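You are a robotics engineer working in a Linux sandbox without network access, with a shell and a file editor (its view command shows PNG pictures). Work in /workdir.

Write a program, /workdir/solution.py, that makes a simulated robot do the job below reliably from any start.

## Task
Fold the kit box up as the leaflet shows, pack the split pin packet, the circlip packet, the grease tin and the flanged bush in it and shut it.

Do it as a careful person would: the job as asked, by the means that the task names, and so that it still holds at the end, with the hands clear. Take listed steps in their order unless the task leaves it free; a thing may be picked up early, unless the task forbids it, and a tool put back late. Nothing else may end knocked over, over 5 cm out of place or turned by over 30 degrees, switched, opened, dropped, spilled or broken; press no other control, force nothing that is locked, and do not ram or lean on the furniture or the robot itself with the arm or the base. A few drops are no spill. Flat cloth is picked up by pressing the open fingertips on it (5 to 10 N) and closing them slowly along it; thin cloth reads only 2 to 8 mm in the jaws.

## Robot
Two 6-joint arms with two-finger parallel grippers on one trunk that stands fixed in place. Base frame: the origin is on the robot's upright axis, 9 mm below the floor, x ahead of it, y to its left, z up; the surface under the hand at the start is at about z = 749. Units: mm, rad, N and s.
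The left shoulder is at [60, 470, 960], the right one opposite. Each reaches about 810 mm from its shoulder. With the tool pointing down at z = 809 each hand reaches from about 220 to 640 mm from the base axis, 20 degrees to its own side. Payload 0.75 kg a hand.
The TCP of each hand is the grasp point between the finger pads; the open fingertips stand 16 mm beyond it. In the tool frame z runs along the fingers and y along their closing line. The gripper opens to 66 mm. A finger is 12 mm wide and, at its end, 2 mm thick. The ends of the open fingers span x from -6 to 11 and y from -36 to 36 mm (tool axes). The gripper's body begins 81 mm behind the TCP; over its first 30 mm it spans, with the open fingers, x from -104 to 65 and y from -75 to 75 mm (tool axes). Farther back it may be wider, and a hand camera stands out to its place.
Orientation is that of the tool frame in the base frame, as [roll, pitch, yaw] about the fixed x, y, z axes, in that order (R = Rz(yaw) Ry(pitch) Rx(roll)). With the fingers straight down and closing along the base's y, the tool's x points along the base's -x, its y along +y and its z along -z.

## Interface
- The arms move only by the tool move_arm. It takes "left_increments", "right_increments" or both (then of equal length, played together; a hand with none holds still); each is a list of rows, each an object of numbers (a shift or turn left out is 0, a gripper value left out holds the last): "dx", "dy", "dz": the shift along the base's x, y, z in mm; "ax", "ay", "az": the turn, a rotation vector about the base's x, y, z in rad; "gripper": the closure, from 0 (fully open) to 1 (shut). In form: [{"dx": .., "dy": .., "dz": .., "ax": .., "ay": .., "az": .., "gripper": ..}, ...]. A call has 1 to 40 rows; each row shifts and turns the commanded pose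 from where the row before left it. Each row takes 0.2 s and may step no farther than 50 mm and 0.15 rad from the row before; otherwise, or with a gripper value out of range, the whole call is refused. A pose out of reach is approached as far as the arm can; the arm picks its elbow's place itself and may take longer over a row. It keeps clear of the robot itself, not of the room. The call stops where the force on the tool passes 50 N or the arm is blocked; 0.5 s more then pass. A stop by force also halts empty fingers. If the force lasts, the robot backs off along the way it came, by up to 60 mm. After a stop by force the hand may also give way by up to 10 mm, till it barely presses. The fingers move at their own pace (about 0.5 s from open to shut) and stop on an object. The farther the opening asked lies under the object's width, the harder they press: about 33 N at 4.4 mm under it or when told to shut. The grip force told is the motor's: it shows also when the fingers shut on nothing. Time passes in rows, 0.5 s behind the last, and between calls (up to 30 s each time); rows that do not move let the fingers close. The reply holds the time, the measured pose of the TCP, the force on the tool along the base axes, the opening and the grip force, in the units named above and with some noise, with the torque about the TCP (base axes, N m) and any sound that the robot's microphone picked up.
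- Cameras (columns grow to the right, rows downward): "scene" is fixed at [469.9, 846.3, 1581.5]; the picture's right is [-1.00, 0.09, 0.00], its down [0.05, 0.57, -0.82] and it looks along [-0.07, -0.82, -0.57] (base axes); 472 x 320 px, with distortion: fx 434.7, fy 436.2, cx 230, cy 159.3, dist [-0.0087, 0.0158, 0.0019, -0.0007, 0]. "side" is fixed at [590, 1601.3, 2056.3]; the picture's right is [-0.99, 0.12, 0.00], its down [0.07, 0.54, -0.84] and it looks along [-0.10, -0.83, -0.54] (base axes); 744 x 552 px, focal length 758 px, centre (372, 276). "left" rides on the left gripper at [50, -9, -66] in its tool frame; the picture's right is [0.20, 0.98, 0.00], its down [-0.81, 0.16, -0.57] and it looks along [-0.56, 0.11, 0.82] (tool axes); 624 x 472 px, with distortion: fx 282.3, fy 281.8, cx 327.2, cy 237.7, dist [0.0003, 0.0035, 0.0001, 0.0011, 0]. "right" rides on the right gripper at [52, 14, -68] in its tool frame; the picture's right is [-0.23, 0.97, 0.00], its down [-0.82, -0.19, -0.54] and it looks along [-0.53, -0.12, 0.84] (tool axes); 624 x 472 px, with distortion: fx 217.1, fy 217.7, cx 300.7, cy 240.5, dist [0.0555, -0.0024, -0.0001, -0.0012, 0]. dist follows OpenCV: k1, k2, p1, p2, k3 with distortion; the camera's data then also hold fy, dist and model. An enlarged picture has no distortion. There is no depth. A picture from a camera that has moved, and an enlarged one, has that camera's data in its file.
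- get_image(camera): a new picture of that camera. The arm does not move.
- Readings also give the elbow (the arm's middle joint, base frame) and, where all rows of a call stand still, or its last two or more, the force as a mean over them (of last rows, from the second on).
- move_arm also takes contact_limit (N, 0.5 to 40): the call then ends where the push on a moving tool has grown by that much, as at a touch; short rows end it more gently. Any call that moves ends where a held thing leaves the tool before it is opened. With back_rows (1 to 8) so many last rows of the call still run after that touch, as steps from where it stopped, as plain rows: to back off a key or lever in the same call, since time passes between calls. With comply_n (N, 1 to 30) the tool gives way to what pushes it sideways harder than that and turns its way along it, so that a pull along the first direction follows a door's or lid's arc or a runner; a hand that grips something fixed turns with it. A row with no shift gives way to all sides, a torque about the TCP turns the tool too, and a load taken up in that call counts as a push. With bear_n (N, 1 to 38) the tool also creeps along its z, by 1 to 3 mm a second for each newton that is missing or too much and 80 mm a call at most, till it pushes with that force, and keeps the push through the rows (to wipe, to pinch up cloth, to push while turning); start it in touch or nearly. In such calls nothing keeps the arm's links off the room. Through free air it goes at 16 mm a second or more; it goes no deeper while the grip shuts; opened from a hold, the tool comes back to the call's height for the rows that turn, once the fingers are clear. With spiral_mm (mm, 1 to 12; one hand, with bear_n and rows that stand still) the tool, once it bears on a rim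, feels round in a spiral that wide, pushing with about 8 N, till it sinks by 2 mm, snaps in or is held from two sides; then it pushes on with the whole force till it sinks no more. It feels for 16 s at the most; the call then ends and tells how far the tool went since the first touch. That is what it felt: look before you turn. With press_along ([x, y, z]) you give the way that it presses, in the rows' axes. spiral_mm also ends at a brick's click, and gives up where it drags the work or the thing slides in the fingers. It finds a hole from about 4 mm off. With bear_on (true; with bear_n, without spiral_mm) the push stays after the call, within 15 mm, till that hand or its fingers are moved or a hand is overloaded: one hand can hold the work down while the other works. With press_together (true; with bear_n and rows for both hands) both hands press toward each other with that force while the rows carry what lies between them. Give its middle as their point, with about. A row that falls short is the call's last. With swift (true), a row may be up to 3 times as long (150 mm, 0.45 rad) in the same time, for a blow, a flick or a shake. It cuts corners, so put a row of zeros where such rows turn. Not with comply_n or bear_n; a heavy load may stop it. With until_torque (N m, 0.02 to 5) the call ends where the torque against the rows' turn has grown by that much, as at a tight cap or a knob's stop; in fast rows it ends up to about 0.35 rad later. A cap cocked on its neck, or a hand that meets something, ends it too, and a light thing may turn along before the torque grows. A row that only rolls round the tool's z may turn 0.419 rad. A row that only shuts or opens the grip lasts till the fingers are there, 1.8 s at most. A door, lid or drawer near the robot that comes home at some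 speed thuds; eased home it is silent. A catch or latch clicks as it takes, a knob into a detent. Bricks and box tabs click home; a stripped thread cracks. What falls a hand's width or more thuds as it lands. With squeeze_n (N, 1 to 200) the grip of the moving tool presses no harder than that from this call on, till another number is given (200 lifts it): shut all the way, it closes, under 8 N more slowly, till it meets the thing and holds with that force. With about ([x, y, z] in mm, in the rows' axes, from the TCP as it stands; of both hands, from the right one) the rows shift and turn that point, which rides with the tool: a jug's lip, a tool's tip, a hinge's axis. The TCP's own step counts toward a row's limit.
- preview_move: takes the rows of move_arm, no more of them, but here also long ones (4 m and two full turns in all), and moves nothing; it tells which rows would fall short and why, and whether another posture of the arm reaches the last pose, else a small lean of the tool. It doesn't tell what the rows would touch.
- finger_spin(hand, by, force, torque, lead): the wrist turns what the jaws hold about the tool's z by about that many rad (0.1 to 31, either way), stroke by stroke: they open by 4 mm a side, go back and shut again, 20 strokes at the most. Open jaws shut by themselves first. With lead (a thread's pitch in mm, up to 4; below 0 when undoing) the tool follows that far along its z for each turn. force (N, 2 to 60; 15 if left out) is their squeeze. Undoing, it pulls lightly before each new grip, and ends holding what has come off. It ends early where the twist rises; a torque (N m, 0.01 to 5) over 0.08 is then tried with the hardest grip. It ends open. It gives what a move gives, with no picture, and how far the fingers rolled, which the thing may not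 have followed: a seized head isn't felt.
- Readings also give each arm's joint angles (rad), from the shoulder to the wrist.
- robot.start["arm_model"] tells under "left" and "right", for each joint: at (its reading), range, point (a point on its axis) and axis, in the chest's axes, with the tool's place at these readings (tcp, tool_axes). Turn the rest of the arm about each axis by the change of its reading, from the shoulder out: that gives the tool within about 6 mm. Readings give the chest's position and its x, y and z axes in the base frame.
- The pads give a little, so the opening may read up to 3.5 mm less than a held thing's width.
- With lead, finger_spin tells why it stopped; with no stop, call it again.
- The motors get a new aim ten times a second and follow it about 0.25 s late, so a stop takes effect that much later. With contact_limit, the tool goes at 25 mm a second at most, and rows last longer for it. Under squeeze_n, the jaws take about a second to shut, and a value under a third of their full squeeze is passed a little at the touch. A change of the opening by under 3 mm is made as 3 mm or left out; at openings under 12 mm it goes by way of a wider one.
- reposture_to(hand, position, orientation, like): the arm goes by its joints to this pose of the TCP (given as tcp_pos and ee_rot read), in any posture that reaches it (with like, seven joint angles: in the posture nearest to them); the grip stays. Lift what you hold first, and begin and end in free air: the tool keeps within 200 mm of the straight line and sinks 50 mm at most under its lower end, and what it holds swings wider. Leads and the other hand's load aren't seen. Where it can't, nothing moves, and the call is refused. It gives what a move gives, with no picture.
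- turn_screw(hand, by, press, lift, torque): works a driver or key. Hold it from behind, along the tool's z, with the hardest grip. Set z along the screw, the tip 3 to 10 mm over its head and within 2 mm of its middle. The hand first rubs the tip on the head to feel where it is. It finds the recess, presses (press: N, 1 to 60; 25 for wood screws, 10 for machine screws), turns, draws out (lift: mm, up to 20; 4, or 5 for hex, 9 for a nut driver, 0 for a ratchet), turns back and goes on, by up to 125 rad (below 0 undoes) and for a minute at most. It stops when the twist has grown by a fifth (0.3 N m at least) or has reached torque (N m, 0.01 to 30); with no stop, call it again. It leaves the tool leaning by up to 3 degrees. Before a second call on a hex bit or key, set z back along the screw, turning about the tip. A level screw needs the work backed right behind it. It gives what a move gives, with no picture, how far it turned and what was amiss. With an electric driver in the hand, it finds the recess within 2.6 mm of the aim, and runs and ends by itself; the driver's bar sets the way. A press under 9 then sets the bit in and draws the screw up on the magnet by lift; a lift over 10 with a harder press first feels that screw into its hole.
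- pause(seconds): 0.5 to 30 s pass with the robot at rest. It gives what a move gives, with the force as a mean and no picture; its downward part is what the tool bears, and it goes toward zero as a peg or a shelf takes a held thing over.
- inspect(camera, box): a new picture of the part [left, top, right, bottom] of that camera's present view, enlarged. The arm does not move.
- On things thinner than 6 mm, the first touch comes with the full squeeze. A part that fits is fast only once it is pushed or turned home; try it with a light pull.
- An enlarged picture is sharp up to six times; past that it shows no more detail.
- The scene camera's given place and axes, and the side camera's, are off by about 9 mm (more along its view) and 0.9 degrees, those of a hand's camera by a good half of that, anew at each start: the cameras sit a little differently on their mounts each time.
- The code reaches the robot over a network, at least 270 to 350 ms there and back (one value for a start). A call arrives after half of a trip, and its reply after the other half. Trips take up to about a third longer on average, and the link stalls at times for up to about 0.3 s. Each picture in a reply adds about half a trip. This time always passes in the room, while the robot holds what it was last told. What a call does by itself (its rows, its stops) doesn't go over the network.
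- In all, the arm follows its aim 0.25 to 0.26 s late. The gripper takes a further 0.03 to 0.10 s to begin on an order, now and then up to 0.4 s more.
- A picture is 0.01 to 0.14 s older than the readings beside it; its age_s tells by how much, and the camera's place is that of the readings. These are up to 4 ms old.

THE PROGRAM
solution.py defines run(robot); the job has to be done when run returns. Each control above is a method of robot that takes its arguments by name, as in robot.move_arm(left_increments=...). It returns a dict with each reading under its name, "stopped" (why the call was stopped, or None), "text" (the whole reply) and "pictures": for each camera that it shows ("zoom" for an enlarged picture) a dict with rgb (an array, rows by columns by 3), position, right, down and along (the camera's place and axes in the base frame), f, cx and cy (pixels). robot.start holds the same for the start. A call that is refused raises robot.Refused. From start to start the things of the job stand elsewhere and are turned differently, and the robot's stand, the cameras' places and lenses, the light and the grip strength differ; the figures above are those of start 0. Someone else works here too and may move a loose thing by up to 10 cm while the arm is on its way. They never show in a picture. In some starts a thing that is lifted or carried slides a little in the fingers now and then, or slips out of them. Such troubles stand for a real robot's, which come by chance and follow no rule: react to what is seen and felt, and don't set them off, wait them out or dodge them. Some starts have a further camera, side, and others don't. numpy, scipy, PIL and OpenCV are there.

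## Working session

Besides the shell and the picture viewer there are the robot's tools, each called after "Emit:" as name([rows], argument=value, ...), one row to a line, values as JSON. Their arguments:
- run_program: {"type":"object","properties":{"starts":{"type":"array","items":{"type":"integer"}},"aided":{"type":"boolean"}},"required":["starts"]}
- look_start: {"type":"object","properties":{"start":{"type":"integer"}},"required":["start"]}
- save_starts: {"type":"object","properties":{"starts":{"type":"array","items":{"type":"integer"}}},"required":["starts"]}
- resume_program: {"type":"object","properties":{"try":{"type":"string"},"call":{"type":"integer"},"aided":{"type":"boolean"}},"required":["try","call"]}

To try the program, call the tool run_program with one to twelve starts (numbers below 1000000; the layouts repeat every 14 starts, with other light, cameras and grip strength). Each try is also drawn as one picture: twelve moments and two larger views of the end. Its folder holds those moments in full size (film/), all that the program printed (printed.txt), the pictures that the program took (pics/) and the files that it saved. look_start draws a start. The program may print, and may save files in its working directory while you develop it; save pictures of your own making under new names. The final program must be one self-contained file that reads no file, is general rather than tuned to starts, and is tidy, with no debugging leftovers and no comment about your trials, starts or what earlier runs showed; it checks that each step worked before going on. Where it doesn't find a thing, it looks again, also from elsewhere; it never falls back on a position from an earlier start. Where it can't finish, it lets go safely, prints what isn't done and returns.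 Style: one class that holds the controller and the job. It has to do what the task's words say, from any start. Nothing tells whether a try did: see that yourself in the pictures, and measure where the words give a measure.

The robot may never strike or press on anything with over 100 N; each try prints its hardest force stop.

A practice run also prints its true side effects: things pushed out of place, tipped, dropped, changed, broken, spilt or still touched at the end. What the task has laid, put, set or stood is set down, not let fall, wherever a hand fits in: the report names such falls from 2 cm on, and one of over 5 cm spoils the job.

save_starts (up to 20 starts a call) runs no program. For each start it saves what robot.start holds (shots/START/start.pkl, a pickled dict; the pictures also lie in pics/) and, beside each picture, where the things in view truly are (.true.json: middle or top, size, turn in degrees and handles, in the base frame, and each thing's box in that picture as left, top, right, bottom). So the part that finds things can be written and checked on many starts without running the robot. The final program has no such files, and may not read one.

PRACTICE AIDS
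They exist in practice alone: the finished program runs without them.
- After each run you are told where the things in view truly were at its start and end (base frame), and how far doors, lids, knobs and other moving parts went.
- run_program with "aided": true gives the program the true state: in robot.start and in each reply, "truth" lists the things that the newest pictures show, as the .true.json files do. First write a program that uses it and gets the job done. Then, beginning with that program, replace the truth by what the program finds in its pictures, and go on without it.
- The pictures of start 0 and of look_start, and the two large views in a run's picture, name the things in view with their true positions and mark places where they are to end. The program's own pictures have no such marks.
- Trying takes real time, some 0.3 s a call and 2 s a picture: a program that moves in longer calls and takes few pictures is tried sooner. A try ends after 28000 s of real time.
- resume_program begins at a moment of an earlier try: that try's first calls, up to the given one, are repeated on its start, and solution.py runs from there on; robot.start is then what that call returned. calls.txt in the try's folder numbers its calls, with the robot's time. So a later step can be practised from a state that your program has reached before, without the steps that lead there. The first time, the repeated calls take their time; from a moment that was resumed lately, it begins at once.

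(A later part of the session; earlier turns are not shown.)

```bash
cd /workdir
sed -n 418,560p dev/core.py
```

```text
    def hulls(self, hand, q, width):
        """The arm as convex lumps, each given by its corners."""
        _, points, tool = self.chain(hand, q + self.zero[hand])
        crank = points[1] + rz(q[0]) @ ry(q[1]) @ (UPPER_ARM * EZ)
        return ([put(tool, (FINGER + width / 2 * EY) * [1, s, 1]) for s in (1, -1)]
                + [put(tool, list(itertools.product(*block))) for block in BLOCKS]
                + [np.r_[points[2] + BALL, points[3] + BALL],
                   np.r_[points[1] + 1.6 * BALL, points[2] + BALL, crank + BALL]])

    def shoot(self, camera, about=None, radius=200):
        """A picture with its true camera pose and a mask of what the arms leave in sight."""
        if about is None:
            shot = dict(self.robot.get_image(camera=camera)['pictures'][camera])
        else:
            lens = self.lens[camera]
            centre = put(inv(self.fixed[camera]), about)
            middle, reach = self.pixels(lens, centre), lens['f'] * radius / centre[2] * np.array([1.25, .85])
            size = 2 * np.array([lens['cx'], lens['cy']])
            frame = np.r_[np.clip(middle - reach, 0, size - 40), np.clip(middle + reach, 30, size - 10)]
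            shot = dict(self.robot.inspect(camera=camera, box=[int(v) for v in frame])['pictures']['zoom'])
        shot['name'] = camera
        if camera in HANDS:
            shot['q'] = self.joints(camera)
            shot['pose'] = self.chain(camera, shot['q'] + self.zero[camera])[2] @ self.mount[camera]
        else:
            shot['pose'] = self.fixed[camera]
        image = shot['rgb'].astype('f4')
        shot['tan'] = cv2.GaussianBlur(image[..., 0] - image[..., 2], (0, 0), .8)
        shot['hue'] = cv2.GaussianBlur(shot['tan'] / (image.sum(2) + 60), (0, 0), 1.5)
        shot['light'] = np.log(cv2.GaussianBlur(image.sum(2), (0, 0), .7) + 30)
        hidden, lumps = np.zeros(image.shape[:2], 'u1'), [PLATFORM] * (camera not in HANDS)
        for hand in HANDS:
            arm = self.hulls(hand, self.joints(hand), self.now[hand + '_gripper_width'])
            lumps += arm[:2] if hand == camera else arm
        for lump in lumps:
            lump = put(inv(shot['pose']), lump)
            if lump[:, 2].max() > 20:
                lump[:, 2] = np.maximum(lump[:, 2], 3)
                corners = np.clip(self.pixels(shot, lump), -2e4, 2e4).astype('i4')
                cv2.fillConvexPoly(hidden, cv2.convexHull(corners), 1)
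        hidden[[0, -1]] = hidden[:, [0, -1]] = 1
        shot['free'] = 1 - cv2.dilate(hidden, np.ones((9, 9))).astype('f4')
        return shot

    def seen_on(self, shot, layer, points):
        """A layer of a picture at points in the room, and whether they are in sight."""
        local = put(inv(shot['pose']), points)
        spots = self.pixels(shot, local)
        return sample(shot[layer], spots), (sample(shot['free'], spots) > .99) & (local[..., 2] > 0)

    def search(self, shots, layer, contrast, points, ways, spans, yaws, step, order=1, taken=()):
        """The level pose at which a layer falls off most along `ways` at `points`, and the share that does.

        With order 2 a rise counts as much as a fall. `taken` lists places and radii that are left out."""
        xs, ys = (np.arange(low, high, step) for low, high in spans)
        fields = {}
        for level in np.unique(points[:, 2]):
            grid = np.stack(np.meshgrid(xs, ys, level, indexing='ij'), -1)[:, :, 0]
            total, count = 0, 0
            for shot in shots:
                view, sight = self.seen_on(shot, layer, grid)
                sight = cv2.erode(sight.astype('u1'), np.ones((5, 5)))
                slope = -np.tensordot([1, 1j], np.gradient(cv2.GaussianBlur(view, (0, 0), .8)), 1)
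                total, count = total + sight * (slope / np.hypot(np.abs(slope), contrast)) ** order, count + sight
            fields[level] = total / np.maximum(count, len(shots) ** .5)
        size, best = int(norm(points[:, :2], axis=1).max() / step) + 1, (-1, None)
        for yaw in yaws:
            cells = size - np.rint((points @ rz(yaw).T)[:, :2] / step).astype(int)
            weights = np.conj((ways @ rz(yaw).T)[:, :2] @ [1, 1j]) ** order / len(points)
            score = 0
            for level, field in fields.items():
                kernel, own = np.zeros((2 * size + 1,) * 2, complex), points[:, 2] == level
                np.add.at(kernel, tuple(cells[own].T), weights[own])
                score = score + fftconvolve(field, kernel, 'same').real
            for place, radius in taken:
                score[np.hypot(xs[:, None] - place[0], ys - place[1]) < radius] = -1
            if score.max() > best[0]:
                i, j = np.unravel_index(score.argmax(), score.shape)
                best = score.max(), pose(rz(yaw), (xs[i], ys[j], 0))
        return best

    # ------------------------------------------------------------------ the card in pictures

    @staticmethod
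    def frames(fold):
        """Takes each panel from the flat blank to its folded place."""
        frames = {'floor': np.eye(4)}
        for name in CREASES:
            parent, point, axis, _ = PANELS[name]
            swing, point = turn(axis * rad(fold[name])), np.array([*point, CARD / 2])
            frames[name] = frames[parent] @ pose(swing, point - swing @ point)
        return frames

    @staticmethod
    def hits(frames, eye, points):
        """How far along each ray from the eye (1 at its point) the card is first met."""
        back = inv(list(frames.values()))[:, :3].astype('f4')
        start, rays = back @ np.r_[eye, 1][:, None].astype('f4'), back[..., :3] @ (points - eye).T.astype('f4')
        share = (np.clip(start[:, 2:], 0, CARD) - start[:, 2:]) / (rays[:, 2:] + 1e-9)
        bounds = BOUNDS.astype('f4')
        inside = (bounds[..., :2] @ (start + share * rays)[:, :2] < .5 - bounds[..., 2:]).all(1)
        return np.where(inside & (share[:, 0] > 0), share[:, 0], np.inf).min(0)

    def rims(self, shot, box, fold, skip=1):
        """Where a face of the card should be seen to end: panel, flat point, way out, and if no card lies behind."""
        frames, eye = self.frames(fold), put(inv(box), shot['pose'][:3, 3])
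        owner, flat, outward, crease = (column[::skip] for column in RIMS)
        sight = (inv(list(frames.values())) @ np.r_[eye, 1])[owner, :3] - flat
        flat, far = flat + CARD * (sight[:, 2:] > 0) * EZ, norm(sight, axis=1)
        local = put(inv(shot['pose']) @ box, self.folded(frames, owner, flat))
        angle = np.r_[90, list(fold.values())][crease]
        keep = (np.abs(sight[:, 2]) > .15 * far) & (local[:, 2] > .48 * far) & (angle > 15)
        cut = (crease == 0) & (CARD * (sight * outward).sum(1) * shot['f'] > 1.5 * far ** 2)
        owner, flat, outward, far, cut = owner[keep], flat[keep], outward[keep], far[keep], cut[keep]
        probes = np.concatenate([self.folded(frames, owner, flat + way * outward) for way in (-2, 0, 3, 7)])
        behind = (self.hits(frames, eye, probes).reshape(4, -1) - 1) * far
        alone = np.isinf(behind[2:]).all(0)
        keep = (behind[:2] > -2).all(0) & (cut | (behind[2:] > 10).all(0))
        return owner[keep], flat[keep], outward[keep], alone[keep]

    @staticmethod
    def folded(frames, owner, flat):
        """Where points of the flat blank lie once their panels are folded."""
        stack = np.array(list(frames.values()))[owner]
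        return np.einsum('nij,nj->ni', stack[:, :3, :3], flat) + stack[:, :3, 3]

    def match(self, shot, box, fold, reach, skip=1):
        """Looks across each expected rim, `reach` pixels either way, for the end of the face's colour."""
        owner, flat, outward, _ = self.rims(shot, box, fold, skip)
        frames, view = self.frames(fold), inv(shot['pose']) @ box
        spot, ahead, beyond = self.pixels(shot, put(view, [self.folded(frames, owner, flat + way)
                                                           for way in (0, outward @ rz(np.pi / 2), outward)]))
        across = unit((ahead - spot)[:, ::-1] * [1, -1])
        across *= np.sign((across * (beyond - spot)).sum(1))[:, None]
        steps = np.arange(-reach - 1, reach + 1.1, .5)
        line = spot[:, None] + across[:, None] * steps[:, None]
        tan, light, free = (sample(shot[layer], line) for layer in ('tan', 'light', 'free'))
        shade = np.abs(light[:, :-2] - light[:, 2:])
        fall = np.maximum(tan[:, :-2] - tan[:, 2:], 10 * shade / np.hypot(shade, .12)) * (free[:, 1:-1] > .99)
        peak = (fall * (1 - .5 * (steps[1:-1] / (reach + 1)) ** 2))[:, 1:-1].argmax(1) + 1
        a, b, c = (fall[np.arange(len(spot)), peak + k] for k in (-1, 0, 1))
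        shift = steps[peak + 1] + np.clip(.25 * (a - c) / np.minimum(a - 2 * b + c, -1e-6), -.5, .5)
```

View /workdir/runs/125_start328/film.png

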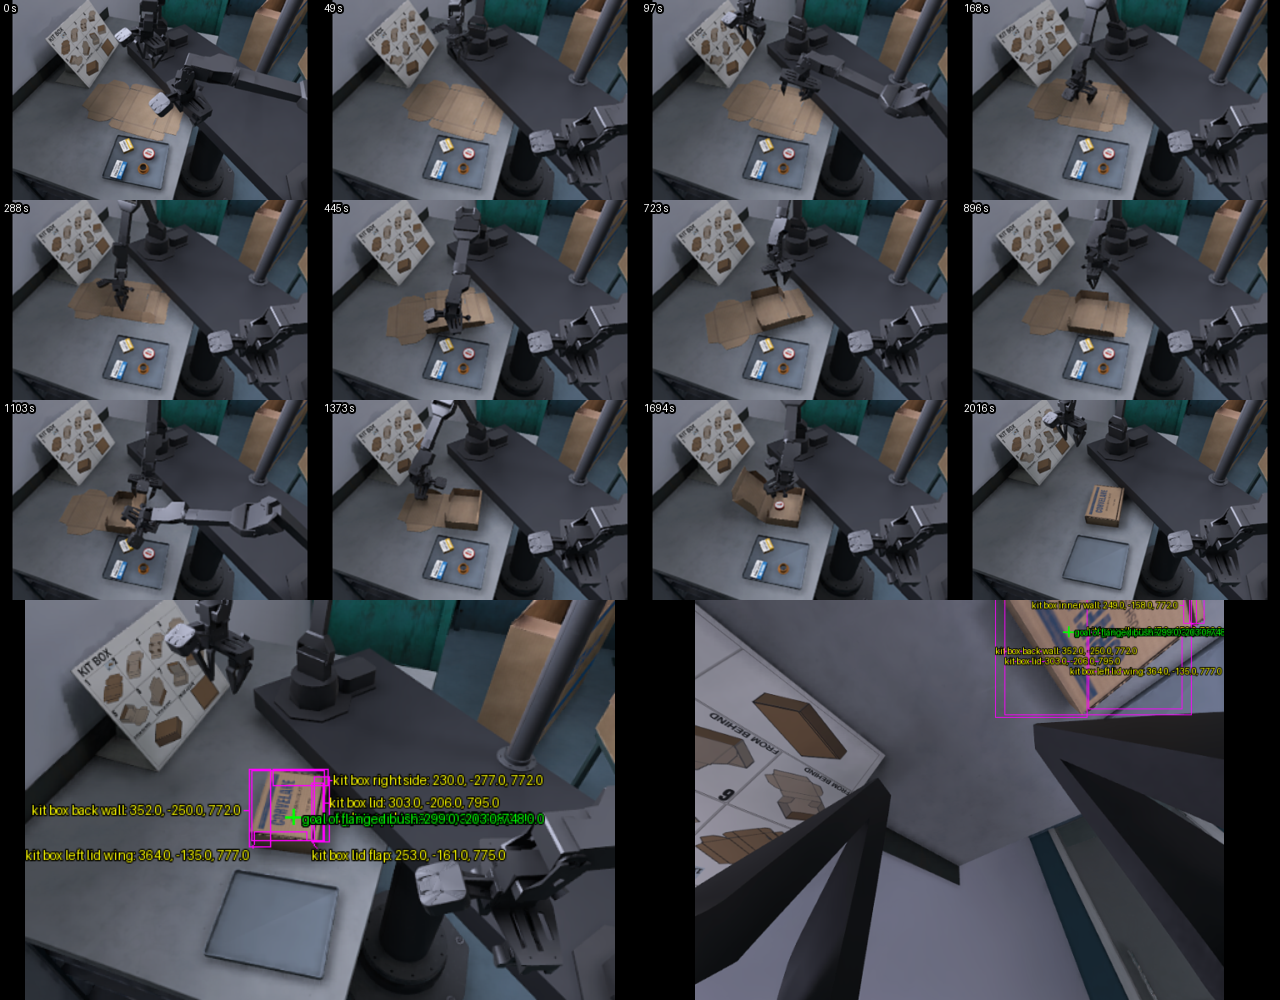

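View /workdir/runs/125_start322/film.png

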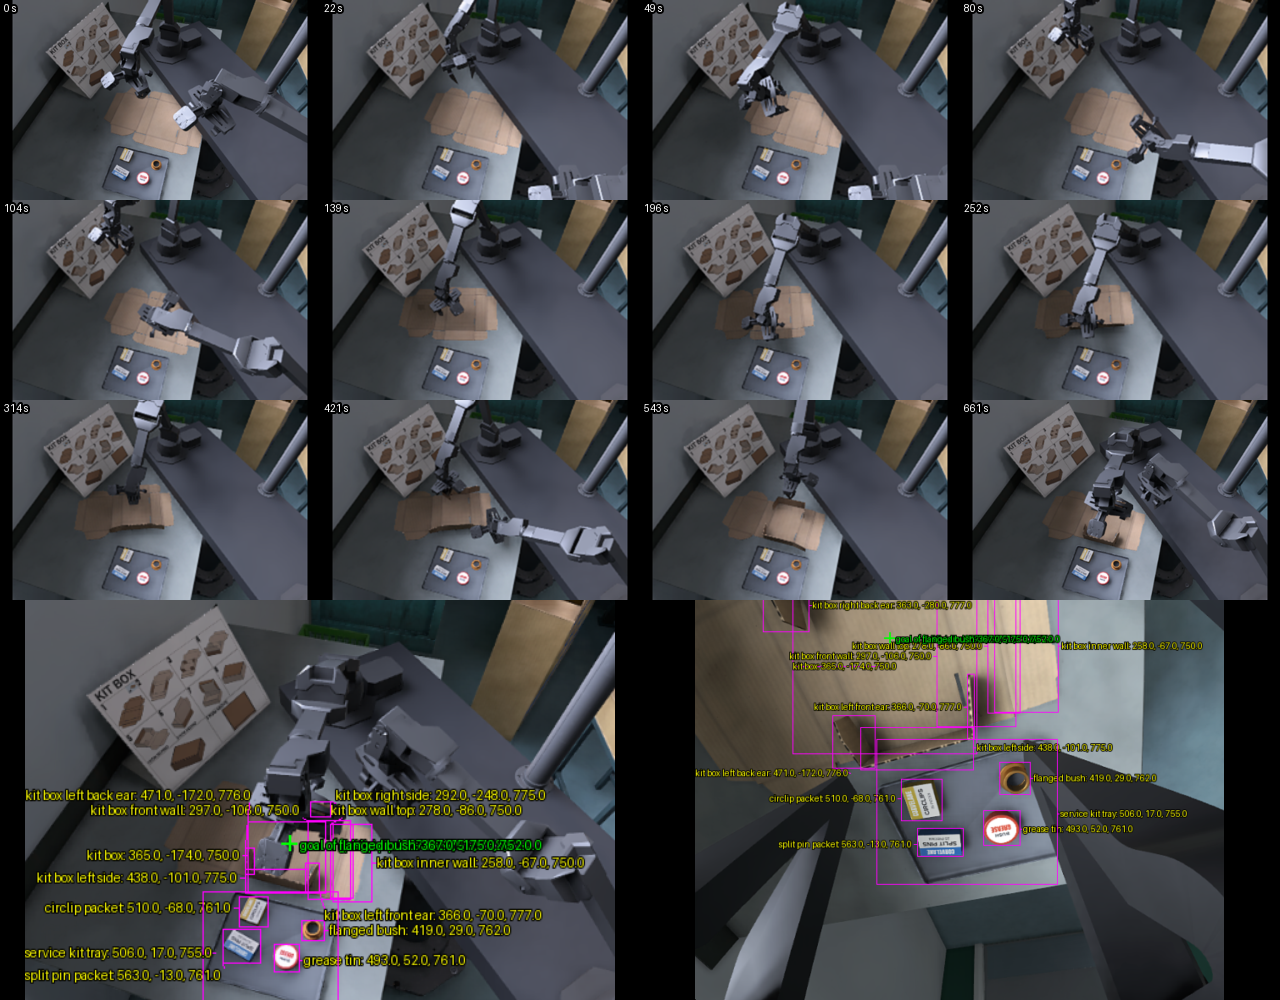

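View /workdir/runs/125_start318/film.png

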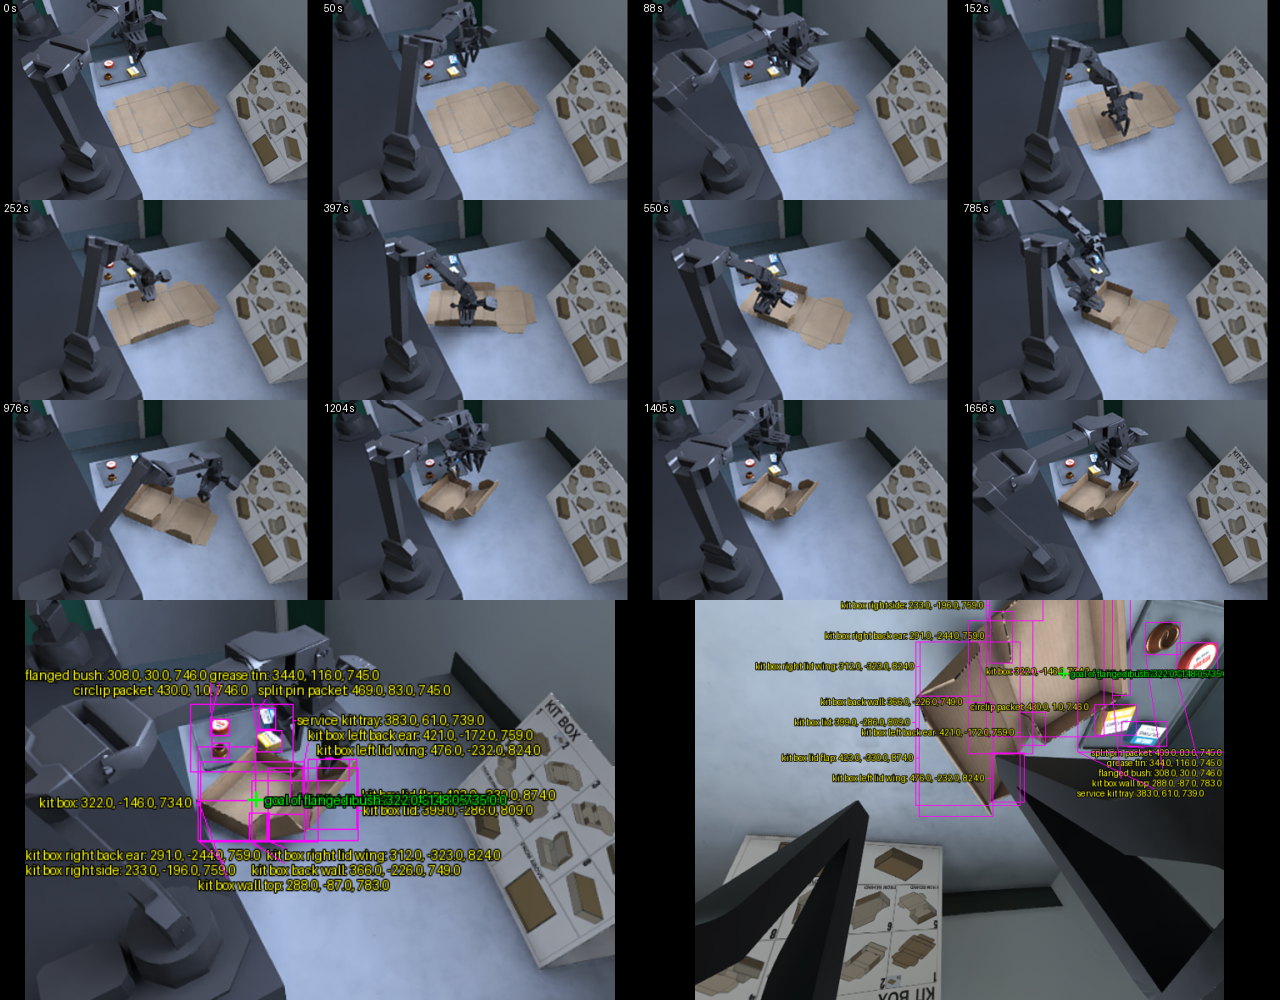

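```bash
cd /workdir
sed -n 708,737p dev/job.py; sed -n 922,1160p dev/job.py; sed -n 1486,1520p dev/job.py; grep -n "^PLATFORM" -A2 dev/core.py
```

```text
            self.fast = {*self.fast, *LOCKED}

    def handles(self):
        """The panels by which the box can be slid: the walls that stand, or else a wing."""
        standing = [name for name in (('side', 1), ('side', -1), 'front', ('wing', 1)) if self.fold[name] > 60]
        return [name for name in standing if name != ('wing', 1)] or standing

    def carry(self, target):
        """Slides the box to a new place by one of its walls."""
        def path(name, along, flip, slant):
            point = 28 * ray(self.fold[name]) - 3.5 * (name == 'front') * EX
            grip = inv(self.box) @ self.crease(name, along) @ held(point, 90 - self.fold[name], flip, slant)
            tips = [blend(self.box, target, share) @ grip for share in np.linspace(0, 1, 5)]
            return [raised(tips[0], 50), *tips, raised(tips[-1], 50)]
        walls = costs(self.handles())
        options = ranked(walls, costs((0, 30) if ('wing', 1) in walls else (-40, 0, 40), .02), FLIPS,
                         costs(range(-30, 31, 15), .1))
        tips = path(*self.choose(RIGHT, path, options, 30, card=self.card_cloud([*walls, *FRONT, *FRONT_EARS])))
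        self.squeeze = 20
        self.reach(RIGHT, tips[1], 36)
        self.move(RIGHT, width=0, free=False)
        self.check_grip(RIGHT, .9, 16)
        self.move(RIGHT, *tips[2:-1], speed=50, free=False)
        self.tell('carried', RIGHT)
        self.move(RIGHT, width=36, free=False)
        self.move(RIGHT, tips[-1])
        self.look(place=target)

    # ------------------------------------------------------------------ the lid

    # ------------------------------------------------------------------ where the box is to lie

    def rehearse(self, action, box):
        """The least room that the hands would have in an action with the box at this place."""
        double = copy.copy(self)
        double.dry, double.spare, double.box, double.fold = True, AMPLE, box, dict(self.fold)
        double.goal, double.width = {hand: self.rest[hand] for hand in HANDS}, dict(self.width)
        double.push = dict.fromkeys(HANDS, np.zeros(3))
        try:
            action(double)
        except RuntimeError:
            return -np.inf
        return double.spare

    def margins(self, boxes, points):
        """For points of the box at several places: their distances from all that bounds the work."""
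        spots = np.einsum('nij,kj->nki', boxes[:, :3, :3], points) + boxes[:, None, :3, 3]
        margins = {hand: -norm((spots - self.shoulder[hand])[..., :2], axis=2) for hand in HANDS}
        for name, frame, half in (('tray', self.tray, TRAY[:2] + 4),
                                  ('leaflet', self.leaflet @ pose(place=150 * EY), (210, 150))):
            outside = np.abs(put(inv(frame), spots)[..., :2]) - half
            margins[name] = norm(np.maximum(outside, 0), axis=2) + np.minimum(outside.max(2), 0)
        return dict(margins, platform=spots[..., 0], edge=put(inv(self.edge), spots)[..., 1])

    def shortfall(self, boxes, wishes):
        """How far each place misses the wishes, each a kind of margin, a point of the box and its least value."""
        misses = [limit - self.margins(boxes, np.array([(x, y, 0)]))[kind][:, 0] for kind, x, y, limit in wishes]
        return norm(np.maximum([np.zeros(len(boxes)), *misses], 0), axis=0)

    def crowding(self, boxes, gap):
        """How far, at each place, the card would come too near the things round it."""
        frames = self.frames(self.fold)
        points = np.concatenate([
            put(frames[name], np.linspace((*a, 0), (*b, 0), int(norm(np.subtract(a, b)) / 23) + 1, False))
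            for name, (*_, ring) in PANELS.items() for a, b in zip(ring, ring[1:] + ring[:1])])
        margins = self.margins(boxes, points)
        worst = np.max([(gap - margins['tray']) * (points[:, 2] < 22), gap - margins['leaflet'], -40 - margins['edge'],
                        (170 - margins['platform']) * (points[:, 2] > 15)], axis=(0, 2))
        return np.maximum(worst, 0)

    def best_place(self, steps):
        """Where the box should lie for the first of these steps, and if it can be, for the next ones too."""
        action, wishes = steps[0].action, steps[0].wishes
        stuck = self.attempt in (2, 4) and not (self.parts or self.packed)
        loss = self.shortfall(self.box[None], wishes)[0] / 8
        best = self.rehearse(action, self.box) + 2 - 20 * stuck - loss, self.box
        self.tried = [round(max(best[0], -99))]  # dev
        if best[0] > 6:
            return self.box
        boxes = np.array([pose(rz(rad(yaw)), (x, y, self.box[2, 3])) for x in range(230, 460, 12)
                          for y in range(-380, 0, 12) for yaw in range(-170, -84, 5)])
        travel = self.apart(boxes, self.box)
        cost = self.shortfall(boxes, wishes) + travel / 25 + 60 * stuck * (travel < 50)
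        cost += sum(.25 * .75 ** k * np.minimum(self.shortfall(boxes, step.wishes), 40)
                    for k, step in enumerate(steps[1:5]))
        boxes, cost = boxes[cost < cost.min() + 110], cost[cost < cost.min() + 110]
        cost += self.crowding(boxes, 18) ** 2 / 8
        boxes, cost = boxes[cost.argsort()[:400]], np.sort(cost)[:400]
        cost += 3 * np.max([self.crowding(np.array([blend(self.box, box, share) for box in boxes]), 0)
                            for share in (.3, .6)], 0)
        cost += np.random.default_rng(0).uniform(0, 4 * self.attempt, len(cost))
        least = cost.min()
        for count in range(20):
            box, loss = boxes[cost.argmin()], (cost.min() - least) / 8
            if best[0] > 6 - loss - count / 2 or np.isinf(loss):
                break
            room = self.rehearse(action, box)
            self.tried.append((round(cost.min()), round(max(room, -99))))  # dev
            best = max(best, (min(room, 8) - loss, box), key=lambda entry: entry[0])
            cost[self.apart(boxes, box) < 20] = np.inf
        return best[1]

    @staticmethod
    def apart(boxes, box):
        """How far places of the box lie from another, its turn included."""
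        return norm((boxes - box)[..., :2, 3], axis=-1) + 150 * norm((boxes - box)[..., :2, 0], axis=-1)

    def relocate(self, steps):
        """Slides the box to a better place; a flat blank that will not be dragged gets a wing for a handle."""
        target = self.best_place(steps)
        for _ in range(4):
            gap = self.apart(self.box, target)
            if gap < 12:
                return
            self.note('move to', target[:2, 3], round(deg(heading(target))), self.tried)
            self.clear(LEFT)
            if self.handles():
                self.carry(target)
            else:
                self.shift(target)
                if self.apart(self.box, target) > max(.6 * gap, 25):
                    if self.attempt < 2 and np.isfinite(self.rehearse(steps[0].action, self.box)):
                        return
                    self.fold_wing(('wing', 1))

    def map_things(self, tray=True):
        """The points that the hands keep clear of."""
        self.things = put(self.leaflet,
                          [LEAFLET * [x, up, up] for x in np.linspace(-1, 1, 19) for up in np.linspace(0, 1, 14)])
        if tray:
            filled = np.r_[border(TRAY, 10)[0] + 9 * EZ, lattice([(-84, 84), (-102, 102), (18, 18)], 21)]
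            self.things = np.r_[self.things, put(self.tray, filled)]

    def survey(self):
        """Calibrates the arms and the cameras on the flat blank, and finds the tray and the leaflet."""
        shots, zero, mount = [self.shoot(hand) for hand in HANDS], dict(self.zero), dict(self.mount)
        self.swing(LEFT, self.rest[LEFT])
        for left in (2, 1, 0):
            try:
                self.find_blank()
                self.take_stock(shots + self.calibrate())
                break
            except self.faults as error:
                if not left:
                    raise
                print(f'survey: {error}')
                self.zero, self.mount = dict(zero), dict(mount)
                shots = list(self.look_round())
        self.find_rests()
        for camera in list(self.fixed):
            shot = self.shoot(camera, put(self.box, (0, 50, 0)), 240)
            if self.align(shot, .04):
                self.fixed[camera] = shot['pose']
            else:
                print('no fit', camera)  # dev
                del self.fixed[camera]

    def look_round(self):
        """Pictures of the bench from both hands at several bearings."""
        for hand, side in HANDS.items():
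            for waist in (1, .6, .2):
                self.swing(hand, np.array([side * waist, -.2, 1.5, 0, 1.75, 0]))
                yield self.shoot(hand)
            self.swing(hand, self.rest[hand])

    def find_rests(self):
        """Turns each resting arm out of the fixed cameras' view of the box."""
        marks = put(self.box, lattice([(-150, 150), (-170, 290), (0, 0)], 60))
        eyes = [eye[:3, 3] for eye in self.fixed.values()]
        for hand, side in HANDS.items():
            options = []
            for waist, stoop in zip((*np.linspace(self.rest[hand][0], -.25 * side, 4), -.25 * side, -.5 * side),
                                    (0, 0, 0, 0, .4, .4)):
                q = np.r_[waist, self.rest[hand][1:] + (stoop, 0, 0, -stoop, 0)]
                cloud = self.arm_cloud(hand, q)[:, None]
                hidden = sum((norm(np.cross(cloud - eye, unit(marks - eye)), axis=2).min(0) < 40).mean()
                             for eye in eyes)
                if not options or self.room(hand, q, OPEN, self.things, ()) > 30:
                    options.append((hidden + .05 * len(options), q))
            self.rest[hand] = min(options, key=lambda option: option[0])[1]
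            self.swing(hand, self.rest[hand])

    def take_stock(self, shots):
        """Finds the leaflet and the tray, and takes the bench to end at the blank's front edge."""
        for shot in shots:
            shot['pose'] = self.tip_at(shot['name'], shot['q']) @ inv(TIP) @ self.mount[shot['name']]
        taken = [(put(self.box, (0, y, 0)), 185) for y in (-100, 0, 100, 200)]
        self.leaflet, self.tray = self.find_leaflet(shots), self.find_tray(shots, self.box, 550, taken)
        if self.leaflet is None or self.tray is None:
            raise RuntimeError('the tray or the leaflet is not to be seen')
        self.edge = pose(rz(heading(self.box + self.tray + self.leaflet)), put(self.box, (0, -178, 0)))
        self.parts, self.packed = [], {}
        self.map_things()

    # ------------------------------------------------------------------ packing

    def parts_on(self, where, shot):
        """The parts that a picture shows in the box, on the tray, or on the tray and the bench round it."""
        ground, outside = raised(self.tray, TRAY_FLOOR), (np.abs(GRID) - TRAY)[..., :2].max(2)
        zones = [outside < 2]
        if where == 'box':
            ground, zones = raised(self.box, CARD), [(np.abs(GRID - 3 * EY) < (99, 65, 1)).all(2)]
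        elif where == 'bench':
            card = cv2.resize(cv2.dilate(self.shadow(shot, self.fold).astype('u1'), disc(1)), shot['free'].shape[::-1])
            shot, zones = dict(shot, free=shot['free'] * (1 - card)), [outside < 9, outside > -7]
        parts = [dict(part, where=where) for part in self.find_parts(shot, ground, zones)]
        return [part for part in parts
                if part['frame'][0, 3] > 190 and self.margins(part['frame'][None], np.zeros((1, 3)))['leaflet'] > 10]

    def hover(self, hand, place, distance, view=0):
        """A picture of a place from above; the views differ in how the hand is turned."""
        def path(lean, roll):
            return [pose(self.pointing(hand, place, lean, 0, roll), place) @ pose(place=(distance / 6, 0, -distance))]
        self.clear(OTHER[hand])
        options = ranked(costs(range(0, 41, 5), .2), costs(range(-90, 91, 30), .06, (0, 60, -60)[view % 3]))
        self.reach(hand, path(*self.choose(hand, path, options))[0], OPEN, 0)
        return self.shoot(hand)

    @staticmethod
    def near(part, others, gap=15):
        return [other for other in others if norm((other['frame'] - part['frame'])[:2, 3]) < gap]

    def nearest(self, place):
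        return min(HANDS, key=lambda hand: norm(place - self.shoulder[hand]))

    def scan(self):
        """Finds the parts that are still to be packed: on the tray, on the bench or astray in the box."""
        place, missing = self.tray[:3, 3], len(SLOTS) - len(self.packed)
        shot = self.hover(self.nearest(place), place, 290, self.attempt)
        self.log('scan', [shot])
        tray = self.find_tray([shot], self.tray, 300)
        self.tray = self.tray if tray is None else tray
        parts = self.parts_on('tray', shot)
        if sum(part['whole'] for part in parts) < missing:
            parts += self.parts_on('tray', self.hover(self.nearest(place), place, 290, self.attempt + 1))
            parts.sort(key=lambda part: (not part['whole'], -part['sides'].prod()))
            parts = [part for count, part in enumerate(parts) if not self.near(part, parts[:count], 25)]
        parts.sort(key=lambda part: (not part['round'], norm(part['frame'][:2, 3])))
        if len(parts) < missing:
            between = .6 * place + .4 * self.box[:3, 3]
            views = self.hover(self.nearest(between), between, 290, self.attempt), shot
            astray = [part for view in views for part in self.parts_on('bench', view) if not self.near(part, parts, 25)]
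            parts += sorted(astray, key=lambda part: norm(part['frame'][:3, 3] - between))[:1]
            parts[:0] = self.fallen_in() if self.taken else []
        self.parts = parts[:missing]
        if not parts:
            raise RuntimeError('no part is to be seen')
        self.note('scan', round(self.share, 2), [(part['frame'][:2, 3].round(), part['sides'].round(), part['round'], part['where']) for part in self.parts])

    def fallen_in(self):
        """The parts in the box that were not laid there."""
        shots = [self.hover(RIGHT, put(self.box, (x, 0, 0)), 200, self.attempt + view)
                 for x, view in ((-70, 0), (70, 0), (0, 1), (0, 2))]
        self.log('heap', shots)
        inside = max((self.parts_on('box', shot) for shot in shots[::-1]), key=len)
        return self.find_heaped(shots, self.taken) or [
            part for part in inside if len(inside) > len(self.packed) and not self.near(part, self.packed_parts())]

    def packed_parts(self):
        return [dict(part, frame=self.box @ part['frame']) for part in self.packed.values()]

    @staticmethod
    def part_cloud(part):
        ring = border(part['sides'] / 2, 4)[0]
        return put(part['frame'], (unit(ring) * part['sides'][1] / 2 if part['round'] else ring) + PART_HEIGHT * EZ)

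    @staticmethod
    def flanged(part):
        """Tells the bush, which is small and brassy, from the tin."""
                  (RIGHT, -138, 200, -560), ('tray', -138, 200, 40), ('leaflet', -138, 200, 70)),
            Step('raise the back wall', kind.raise_back,
                 [(RIGHT, 0, 294, -560), ('leaflet', 0, 294, 70), (LEFT, -100, 0, -690), (LEFT, -400, 0, -740)],
                 lambda: ('wing', 1) in self.fast and self.fold['back'] + self.fold['lid'] > 33),
            *map(part, (1, 2, 3, 4)),
            Step('shut the lid', kind.shut,
                 [(LEFT, -55, -63, -680), ('platform', -55, -180, 230), (RIGHT, 0, 200, -520)],
                 lambda: self.fold['back'] + self.fold['lid'] > 174)]
102:PLATFORM = lattice([(-200, 184), (-620, 620), (772, 838)], 2000)
103-SHELL = np.concatenate([lattice(block, 30) for block in BLOCKS])
104-
```

```bash
cd /workdir; sed -n 262,342p dev/core.py; grep -n "def find_tray" -A42 dev/see.py; cat tmp/drv_dev.py; ls runs/125_start318/pics | head -70 | tr '\n' ' '; ls runs/125_start318 runs/125_start322; sed -n 262,293p runs/125_start322/calls.txt | tr '\n' ';'
```

```text
        for last, mass, place in weights:
            load[:last + 1] += (np.cross(place - points, -9.81e-3 * mass * EZ) * axes).sum(1)[:last + 1]
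        slope = np.r_[np.cross(axes, tool[:3, 3] - points).T * 1e-3, axes.T * .2]
        offset = np.linalg.solve(slope.T @ slope + 1e-4 * np.eye(6), slope.T) * [1, 1, 1, .2, .2, .2]
        return 1e-3 * np.c_[offset, np.diag(load)[:, [1, 2, 4]], -np.diag(drift),
                            -np.eye(6)[1] * drift * np.abs(load - relief), np.eye(6)]

    def learn_lag(self, hand, travel):
        """Kalman update of the lag model from an arm at rest in free air."""
        q = self.joints(hand)
        terms = self.lag_terms(hand, q, self.drift[hand])
        axes, points, tool = self.chain(hand, q)
        slope = np.r_[np.cross(axes, tool[:3, 3] - points).T / .6, axes.T / 4e-3]
        miss = slope @ (q - self.solve(hand, self.aim[hand], q) - terms @ self.lag[hand])
        terms = slope @ terms
        spread = self.lag_spread[hand]
        spread[-6:, -6:] += np.diag([1, 2, 3, 2, 2, 2]) ** 2 * min(1, .1 + 3 * travel)
        gain = spread @ terms.T @ inv(terms @ spread @ terms.T + np.eye(6))
        self.lag[hand] = self.lag[hand] + gain @ miss
        self.lag_spread[hand] = spread - gain @ terms @ spread
        self.advance(hand, self.lag[hand][:6] * np.repeat((1, 1e-3), 3))
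        self.lag[hand][:6] = 0

    def advance(self, hand, step):
        self.aim[hand] = pose(turn(step[3:]) @ self.aim[hand][:3, :3], self.aim[hand][:3, 3] + step[:3])

    def row(self, hand, q, push, width):
        """The rows that bring the joints to q, with the fingertips pushing as asked."""
        self.drift[hand] = np.clip(self.drift[hand] + (q - self.goal[hand]) / 8e-4, -1, 1)
        self.goal[hand], self.push[hand], self.width[hand] = q, push, width
        axes, points, tool = self.chain(hand, q)
        torque = np.cross(axes, (tool @ TIP)[:3, 3] - points) @ push * 1e-3
        order = q - self.lag_terms(hand, q, self.drift[hand], torque) @ self.lag[hand] + GIVE * torque
        aim, last = self.chain(hand, order)[2], self.aim[hand]
        step = np.r_[aim[:3, 3] - last[:3, 3], turn_of(aim[:3, :3] @ last[:3, :3].T)]
        step /= max(1, norm(step[:3]) / 45, norm(step[3:]) / .14)
        self.advance(hand, step)
        row = dict(zip(('dx', 'dy', 'dz', 'ax', 'ay', 'az'), step.tolist()))
        return dict(row, gripper=float(np.clip(1 - width / OPEN, 0, 1)))

    def play(self, tracks, free=True):
        """Plays one list of (joints, push, width) for each hand, a row for each entry."""
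        if self.dry:
            for hand, track in tracks.items():
                self.goal[hand], self.push[hand], self.width[hand] = track[-1]
            return
        before, length, done = dict(self.goal), max(map(len, tracks.values())), 0
        while done < length:
            count = -(-(length - done) // -(-(length - done) // 40))
            rows = {hand + '_increments': [self.row(hand, *track[min(done + k, len(track) - 1)]) for k in range(count)]
                    for hand, track in tracks.items()}
            self.now = self.robot.move_arm(**rows, squeeze_n=self.squeeze)
            self.clicked |= 'click' in self.now['text']
            fault = self.now['stopped']
            if fault:
                for hand in HANDS:
                    if self.push[hand].any():
                        tracks.setdefault(hand, [(self.goal[hand], self.push[hand], self.width[hand])])
                    self.resume(hand)
                slip = re.search(r'row (\d+).*left the tool', fault)
                if not slip:
                    raise RuntimeError(f"a move was {fault.split(' (the')[0]}")
                print('  slip stop', slip[1])  # dev
                count = int(slip[1]) - (done + int(slip[1]) == length)
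            done += count
        for hand in tracks:
            if hand + ' hand out of reach' in self.now['text']:
                print('  out of reach', hand)  # dev
                self.resume(hand)
                if norm((self.tip(hand) - self.tip_at(hand, tracks[hand][-1][0]))[:3, 3]) > 12:
                    raise RuntimeError(f'the {hand} hand fell short')
            elif free and norm(self.push[hand]) < .01:
                self.learn_lag(hand, np.abs(self.goal[hand] - before[hand]).max())

    def resume(self, hand):
        """Takes the commanded pose up again after a stop, which leaves the arm floating where it is."""
        q = self.goal[hand] = self.joints(hand)
        self.push[hand], self.drift[hand] = np.zeros(3), np.zeros(6)
        self.aim[hand] = self.chain(hand, q - self.lag_terms(hand, q, self.drift[hand]) @ self.lag[hand])[2]
        self.lag_spread[hand][:6, :6] += np.diag([4, 4, 4, 12, 12, 12]) ** 2

53:    def find_tray(self, shots, about, reach, taken=()):
54-        """The tray's pose by its rim, within reach of a place."""
55-        points, ways = border(TRAY, 10)
56-        points, ways, level = np.r_[points + 4 * ways, points - 4 * ways], np.r_[-ways, ways], self.box[2, 3] * EZ
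57-        points += level + 11 * EZ
58-        for reach, yaws, step in ((reach, np.arange(-45, 45, 3), 4), (170, np.arange(-3, 4), 2.5)):
59-            share, about = self.search(shots, 'light', .015, points, ways, np.add.outer(about[:2, 3], (-reach, reach)),
60-                                       heading(about) + rad(yaws), step, taken=taken)
61-        self.share = share  # dev
62-        return about @ pose(place=level) if share > .2 else None
63-
64-    def stand_out(self, shot, ground, zones, height):
65-        """Where, at a height over the ground, the picture differs from each zone's plain colour, and what it sees."""
66-        spots = self.pixels(shot, put(inv(shot['pose']) @ ground, GRID + height * EZ)).astype('f4')
67-        sight = cv2.remap(shot['free'], spots, None, cv2.INTER_NEAREST) > .99
68-        view = np.log(cv2.GaussianBlur(cv2.remap(shot['rgb'], spots, None, cv2.INTER_LINEAR), (0, 0), .8) + 15.)
69-        zones = [zone for zone in zones if (sight & zone).sum() > 3000]
70-        odd = sight & np.any(zones, 0)
71-        for zone in zones:
72-            view -= np.median(view[sight & zone], 0)
73-            for _ in range(3):
74-                plain = sight & zone & (np.ptp(view, axis=2) < .15) & (np.abs(view.mean(2)) < .25)
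75-                view -= (GRID + EZ) @ np.linalg.lstsq((GRID + EZ)[plain], view[plain], rcond=None)[0]
76-            odd &= ~zone | (np.hypot(np.ptp(view, axis=2), np.maximum(view.mean(2), 0)) > .25)
77-        odd = cv2.morphologyEx(cv2.morphologyEx(odd.astype('u1'), cv2.MORPH_CLOSE, disc(2)), cv2.MORPH_OPEN, disc(1))
78-        for ring in outlines(odd):
79-            cv2.fillPoly(odd, [cv2.convexHull(ring) if np.ptp(ring, axis=0).max() < 60 else ring], 1)
80-        return odd, sight
81-
82-    def find_parts(self, shot, ground, zones):
83-        """The footprints of the parts on a ground made of plain zones: first the flat ones, then those on edge."""
84-        layers, sights = zip(*[self.stand_out(shot, ground, zones, height)
85-                               for height in (1, PART_HEIGHT, 2 * PART_HEIGHT)])
86-        flat, sight, parts = layers[0] * layers[1], cv2.erode((sights[0] & sights[1]).astype('u1'), disc(2)), []
87-        on_edge = layers[1] * layers[2] * (1 - cv2.dilate(cv2.erode(flat, disc(13)), disc(22)))
88-        self.solid = flat.copy()  # dev
89-        for solid, core, longest in ((flat, 13, 78), (flat, 16, 78), (flat, 18, 82), (flat, 13, 82), (on_edge, 6, 90)):
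90-            gap, owner = cv2.distanceTransformWithLabels(1 - cv2.erode(solid, disc(core)), cv2.DIST_L2, 5)
91-            for label in range(1, owner.max() + 1):
92-                blob = cv2.morphologyEx(solid * (owner == label) * (gap < 1.35 * core), cv2.MORPH_OPEN, disc(4))
93-                if not blob.any():
94-                    continue
95-                ring = max(outlines(blob), key=len)[:, 0, ::-1]
import sys,os;sys.path[:0]=['/workdir/dev']
from dbg import *
@guarded
def run(robot):
    s=X(Spy(robot));s.most=7;n=int(os.getcwd().split('start')[-1])
    if n%4==1: s.fixed.pop('side',0)
    s.survey(); s.anchor()
    s.go()
000_left.json 000_left.png 000_right.json 000_right.png 000_scene.json 000_scene.png 000_side.json 000_side.png 001_left.json 001_left.png 002_right.json 002_right.png 004_right.json 004_right.png 005_scene.json 005_scene.png 006_side.json 006_side.png 010_right.json 010_right.png 014_right.json 014_right.png 018_right.json 018_right.png 022_right.json 022_right.png 026_right.json 026_right.png 030_right.json 030_right.png 034_right.json 034_right.png 038_right.json 038_right.png 041_right.json 041_right.png 047_left.json 047_left.png 051_left.json 051_left.png 055_left.json 055_left.png 058_left.json 058_left.png 062_left.json 062_left.png 066_left.json 066_left.png 070_left.json 070_left.png 073_left.json 073_left.png 077_left.json 077_left.png 082_zoom.json 082_zoom.png 083_zoom.json 083_zoom.png 105_zoom.json 105_zoom.png 106_zoom.json 106_zoom.png 107_right.json 107_right.png 122_zoom.json 122_zoom.png 123_zoom.json 123_zoom.png 124_right.json 124_right.png runs/125_start318:
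calls.txt
film
film.png
pics
printed.txt
solution.py

runs/125_start322:
calls.txt
film
film.png
pics
printed.txt
solution.py
262 613.4 s move_arm;263 614.8 s move_arm;264 617.5 s move_arm;265 618.9 s move_arm;266 620.4 s move_arm;267 623.0 s move_arm;268 623.4 s inspect;269 623.9 s inspect;270 624.4 s get_image;271 627.4 s move_arm;272 628.9 s move_arm;273 631.5 s move_arm;274 633.0 s move_arm;275 634.4 s move_arm;276 637.1 s move_arm;277 637.4 s inspect;278 637.9 s inspect;279 638.4 s get_image;280 639.0 s get_image;281 642.4 s move_arm;282 643.9 s move_arm;283 645.3 s move_arm;284 647.9 s move_arm;285 649.3 s move_arm;286 650.8 s move_arm;287 653.6 s move_arm;288 654.0 s inspect;289 654.5 s inspect;290 655.0 s get_image;291 655.6 s get_image;292 659.1 s move_arm;293 660.5 s move_arm;
```

```bash
cd /workdir; ls runs/125_start318/pics | grep -v json | awk -F_ '$1>480 && $1<640' | tr '\n' ' '; cat tmp/mont.py; P=runs/125_start318/pics; python tmp/mont.py tmp/m1.png 5 0.42 $(ls $P/0[0-7]*_{left,right}.png | grep -v 000_ | sort)
```

```text
494_zoom.png 495_zoom.png 509_zoom.png 510_zoom.png 511_right.png 523_zoom.png 524_zoom.png 525_right.png 533_zoom.png 534_zoom.png 535_right.png 556_zoom.png 557_zoom.png 558_left.png 559_right.png 580_zoom.png 581_zoom.png 582_left.png 583_right.png 589_right.png 592_right.png 595_right.png 602_zoom.png 603_zoom.png 604_right.png 611_zoom.png 612_zoom.png 613_right.png 616_right.png 621_right.png 625_right.png 631_right.png 638_zoom.png 639_zoom.png import sys
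from PIL import Image, ImageDraw
def mont(fs,out,n=3,s=1.0,label=True):
    ims=[Image.open(f).convert('RGB') for f in fs]
    ims=[im.resize((int(im.size[0]*s),int(im.size[1]*s)),Image.LANCZOS) for im in ims]
    w=max(i.size[0] for i in ims);h=max(i.size[1] for i in ims)
    W=Image.new('RGB',(w*n,h*((len(ims)+n-1)//n)))
    for i,im in enumerate(ims):
        W.paste(im,((i%n)*w,(i//n)*h))
        if label: ImageDraw.Draw(W).text(((i%n)*w+3,(i//n)*h+3),fs[i].replace('runs/','').replace('pics/','')[-40:],fill=(255,255,0))
    W.save(out)
if __name__=='__main__':
    mont(sys.argv[4:],sys.argv[1],int(sys.argv[2]),float(sys.argv[3]))
```

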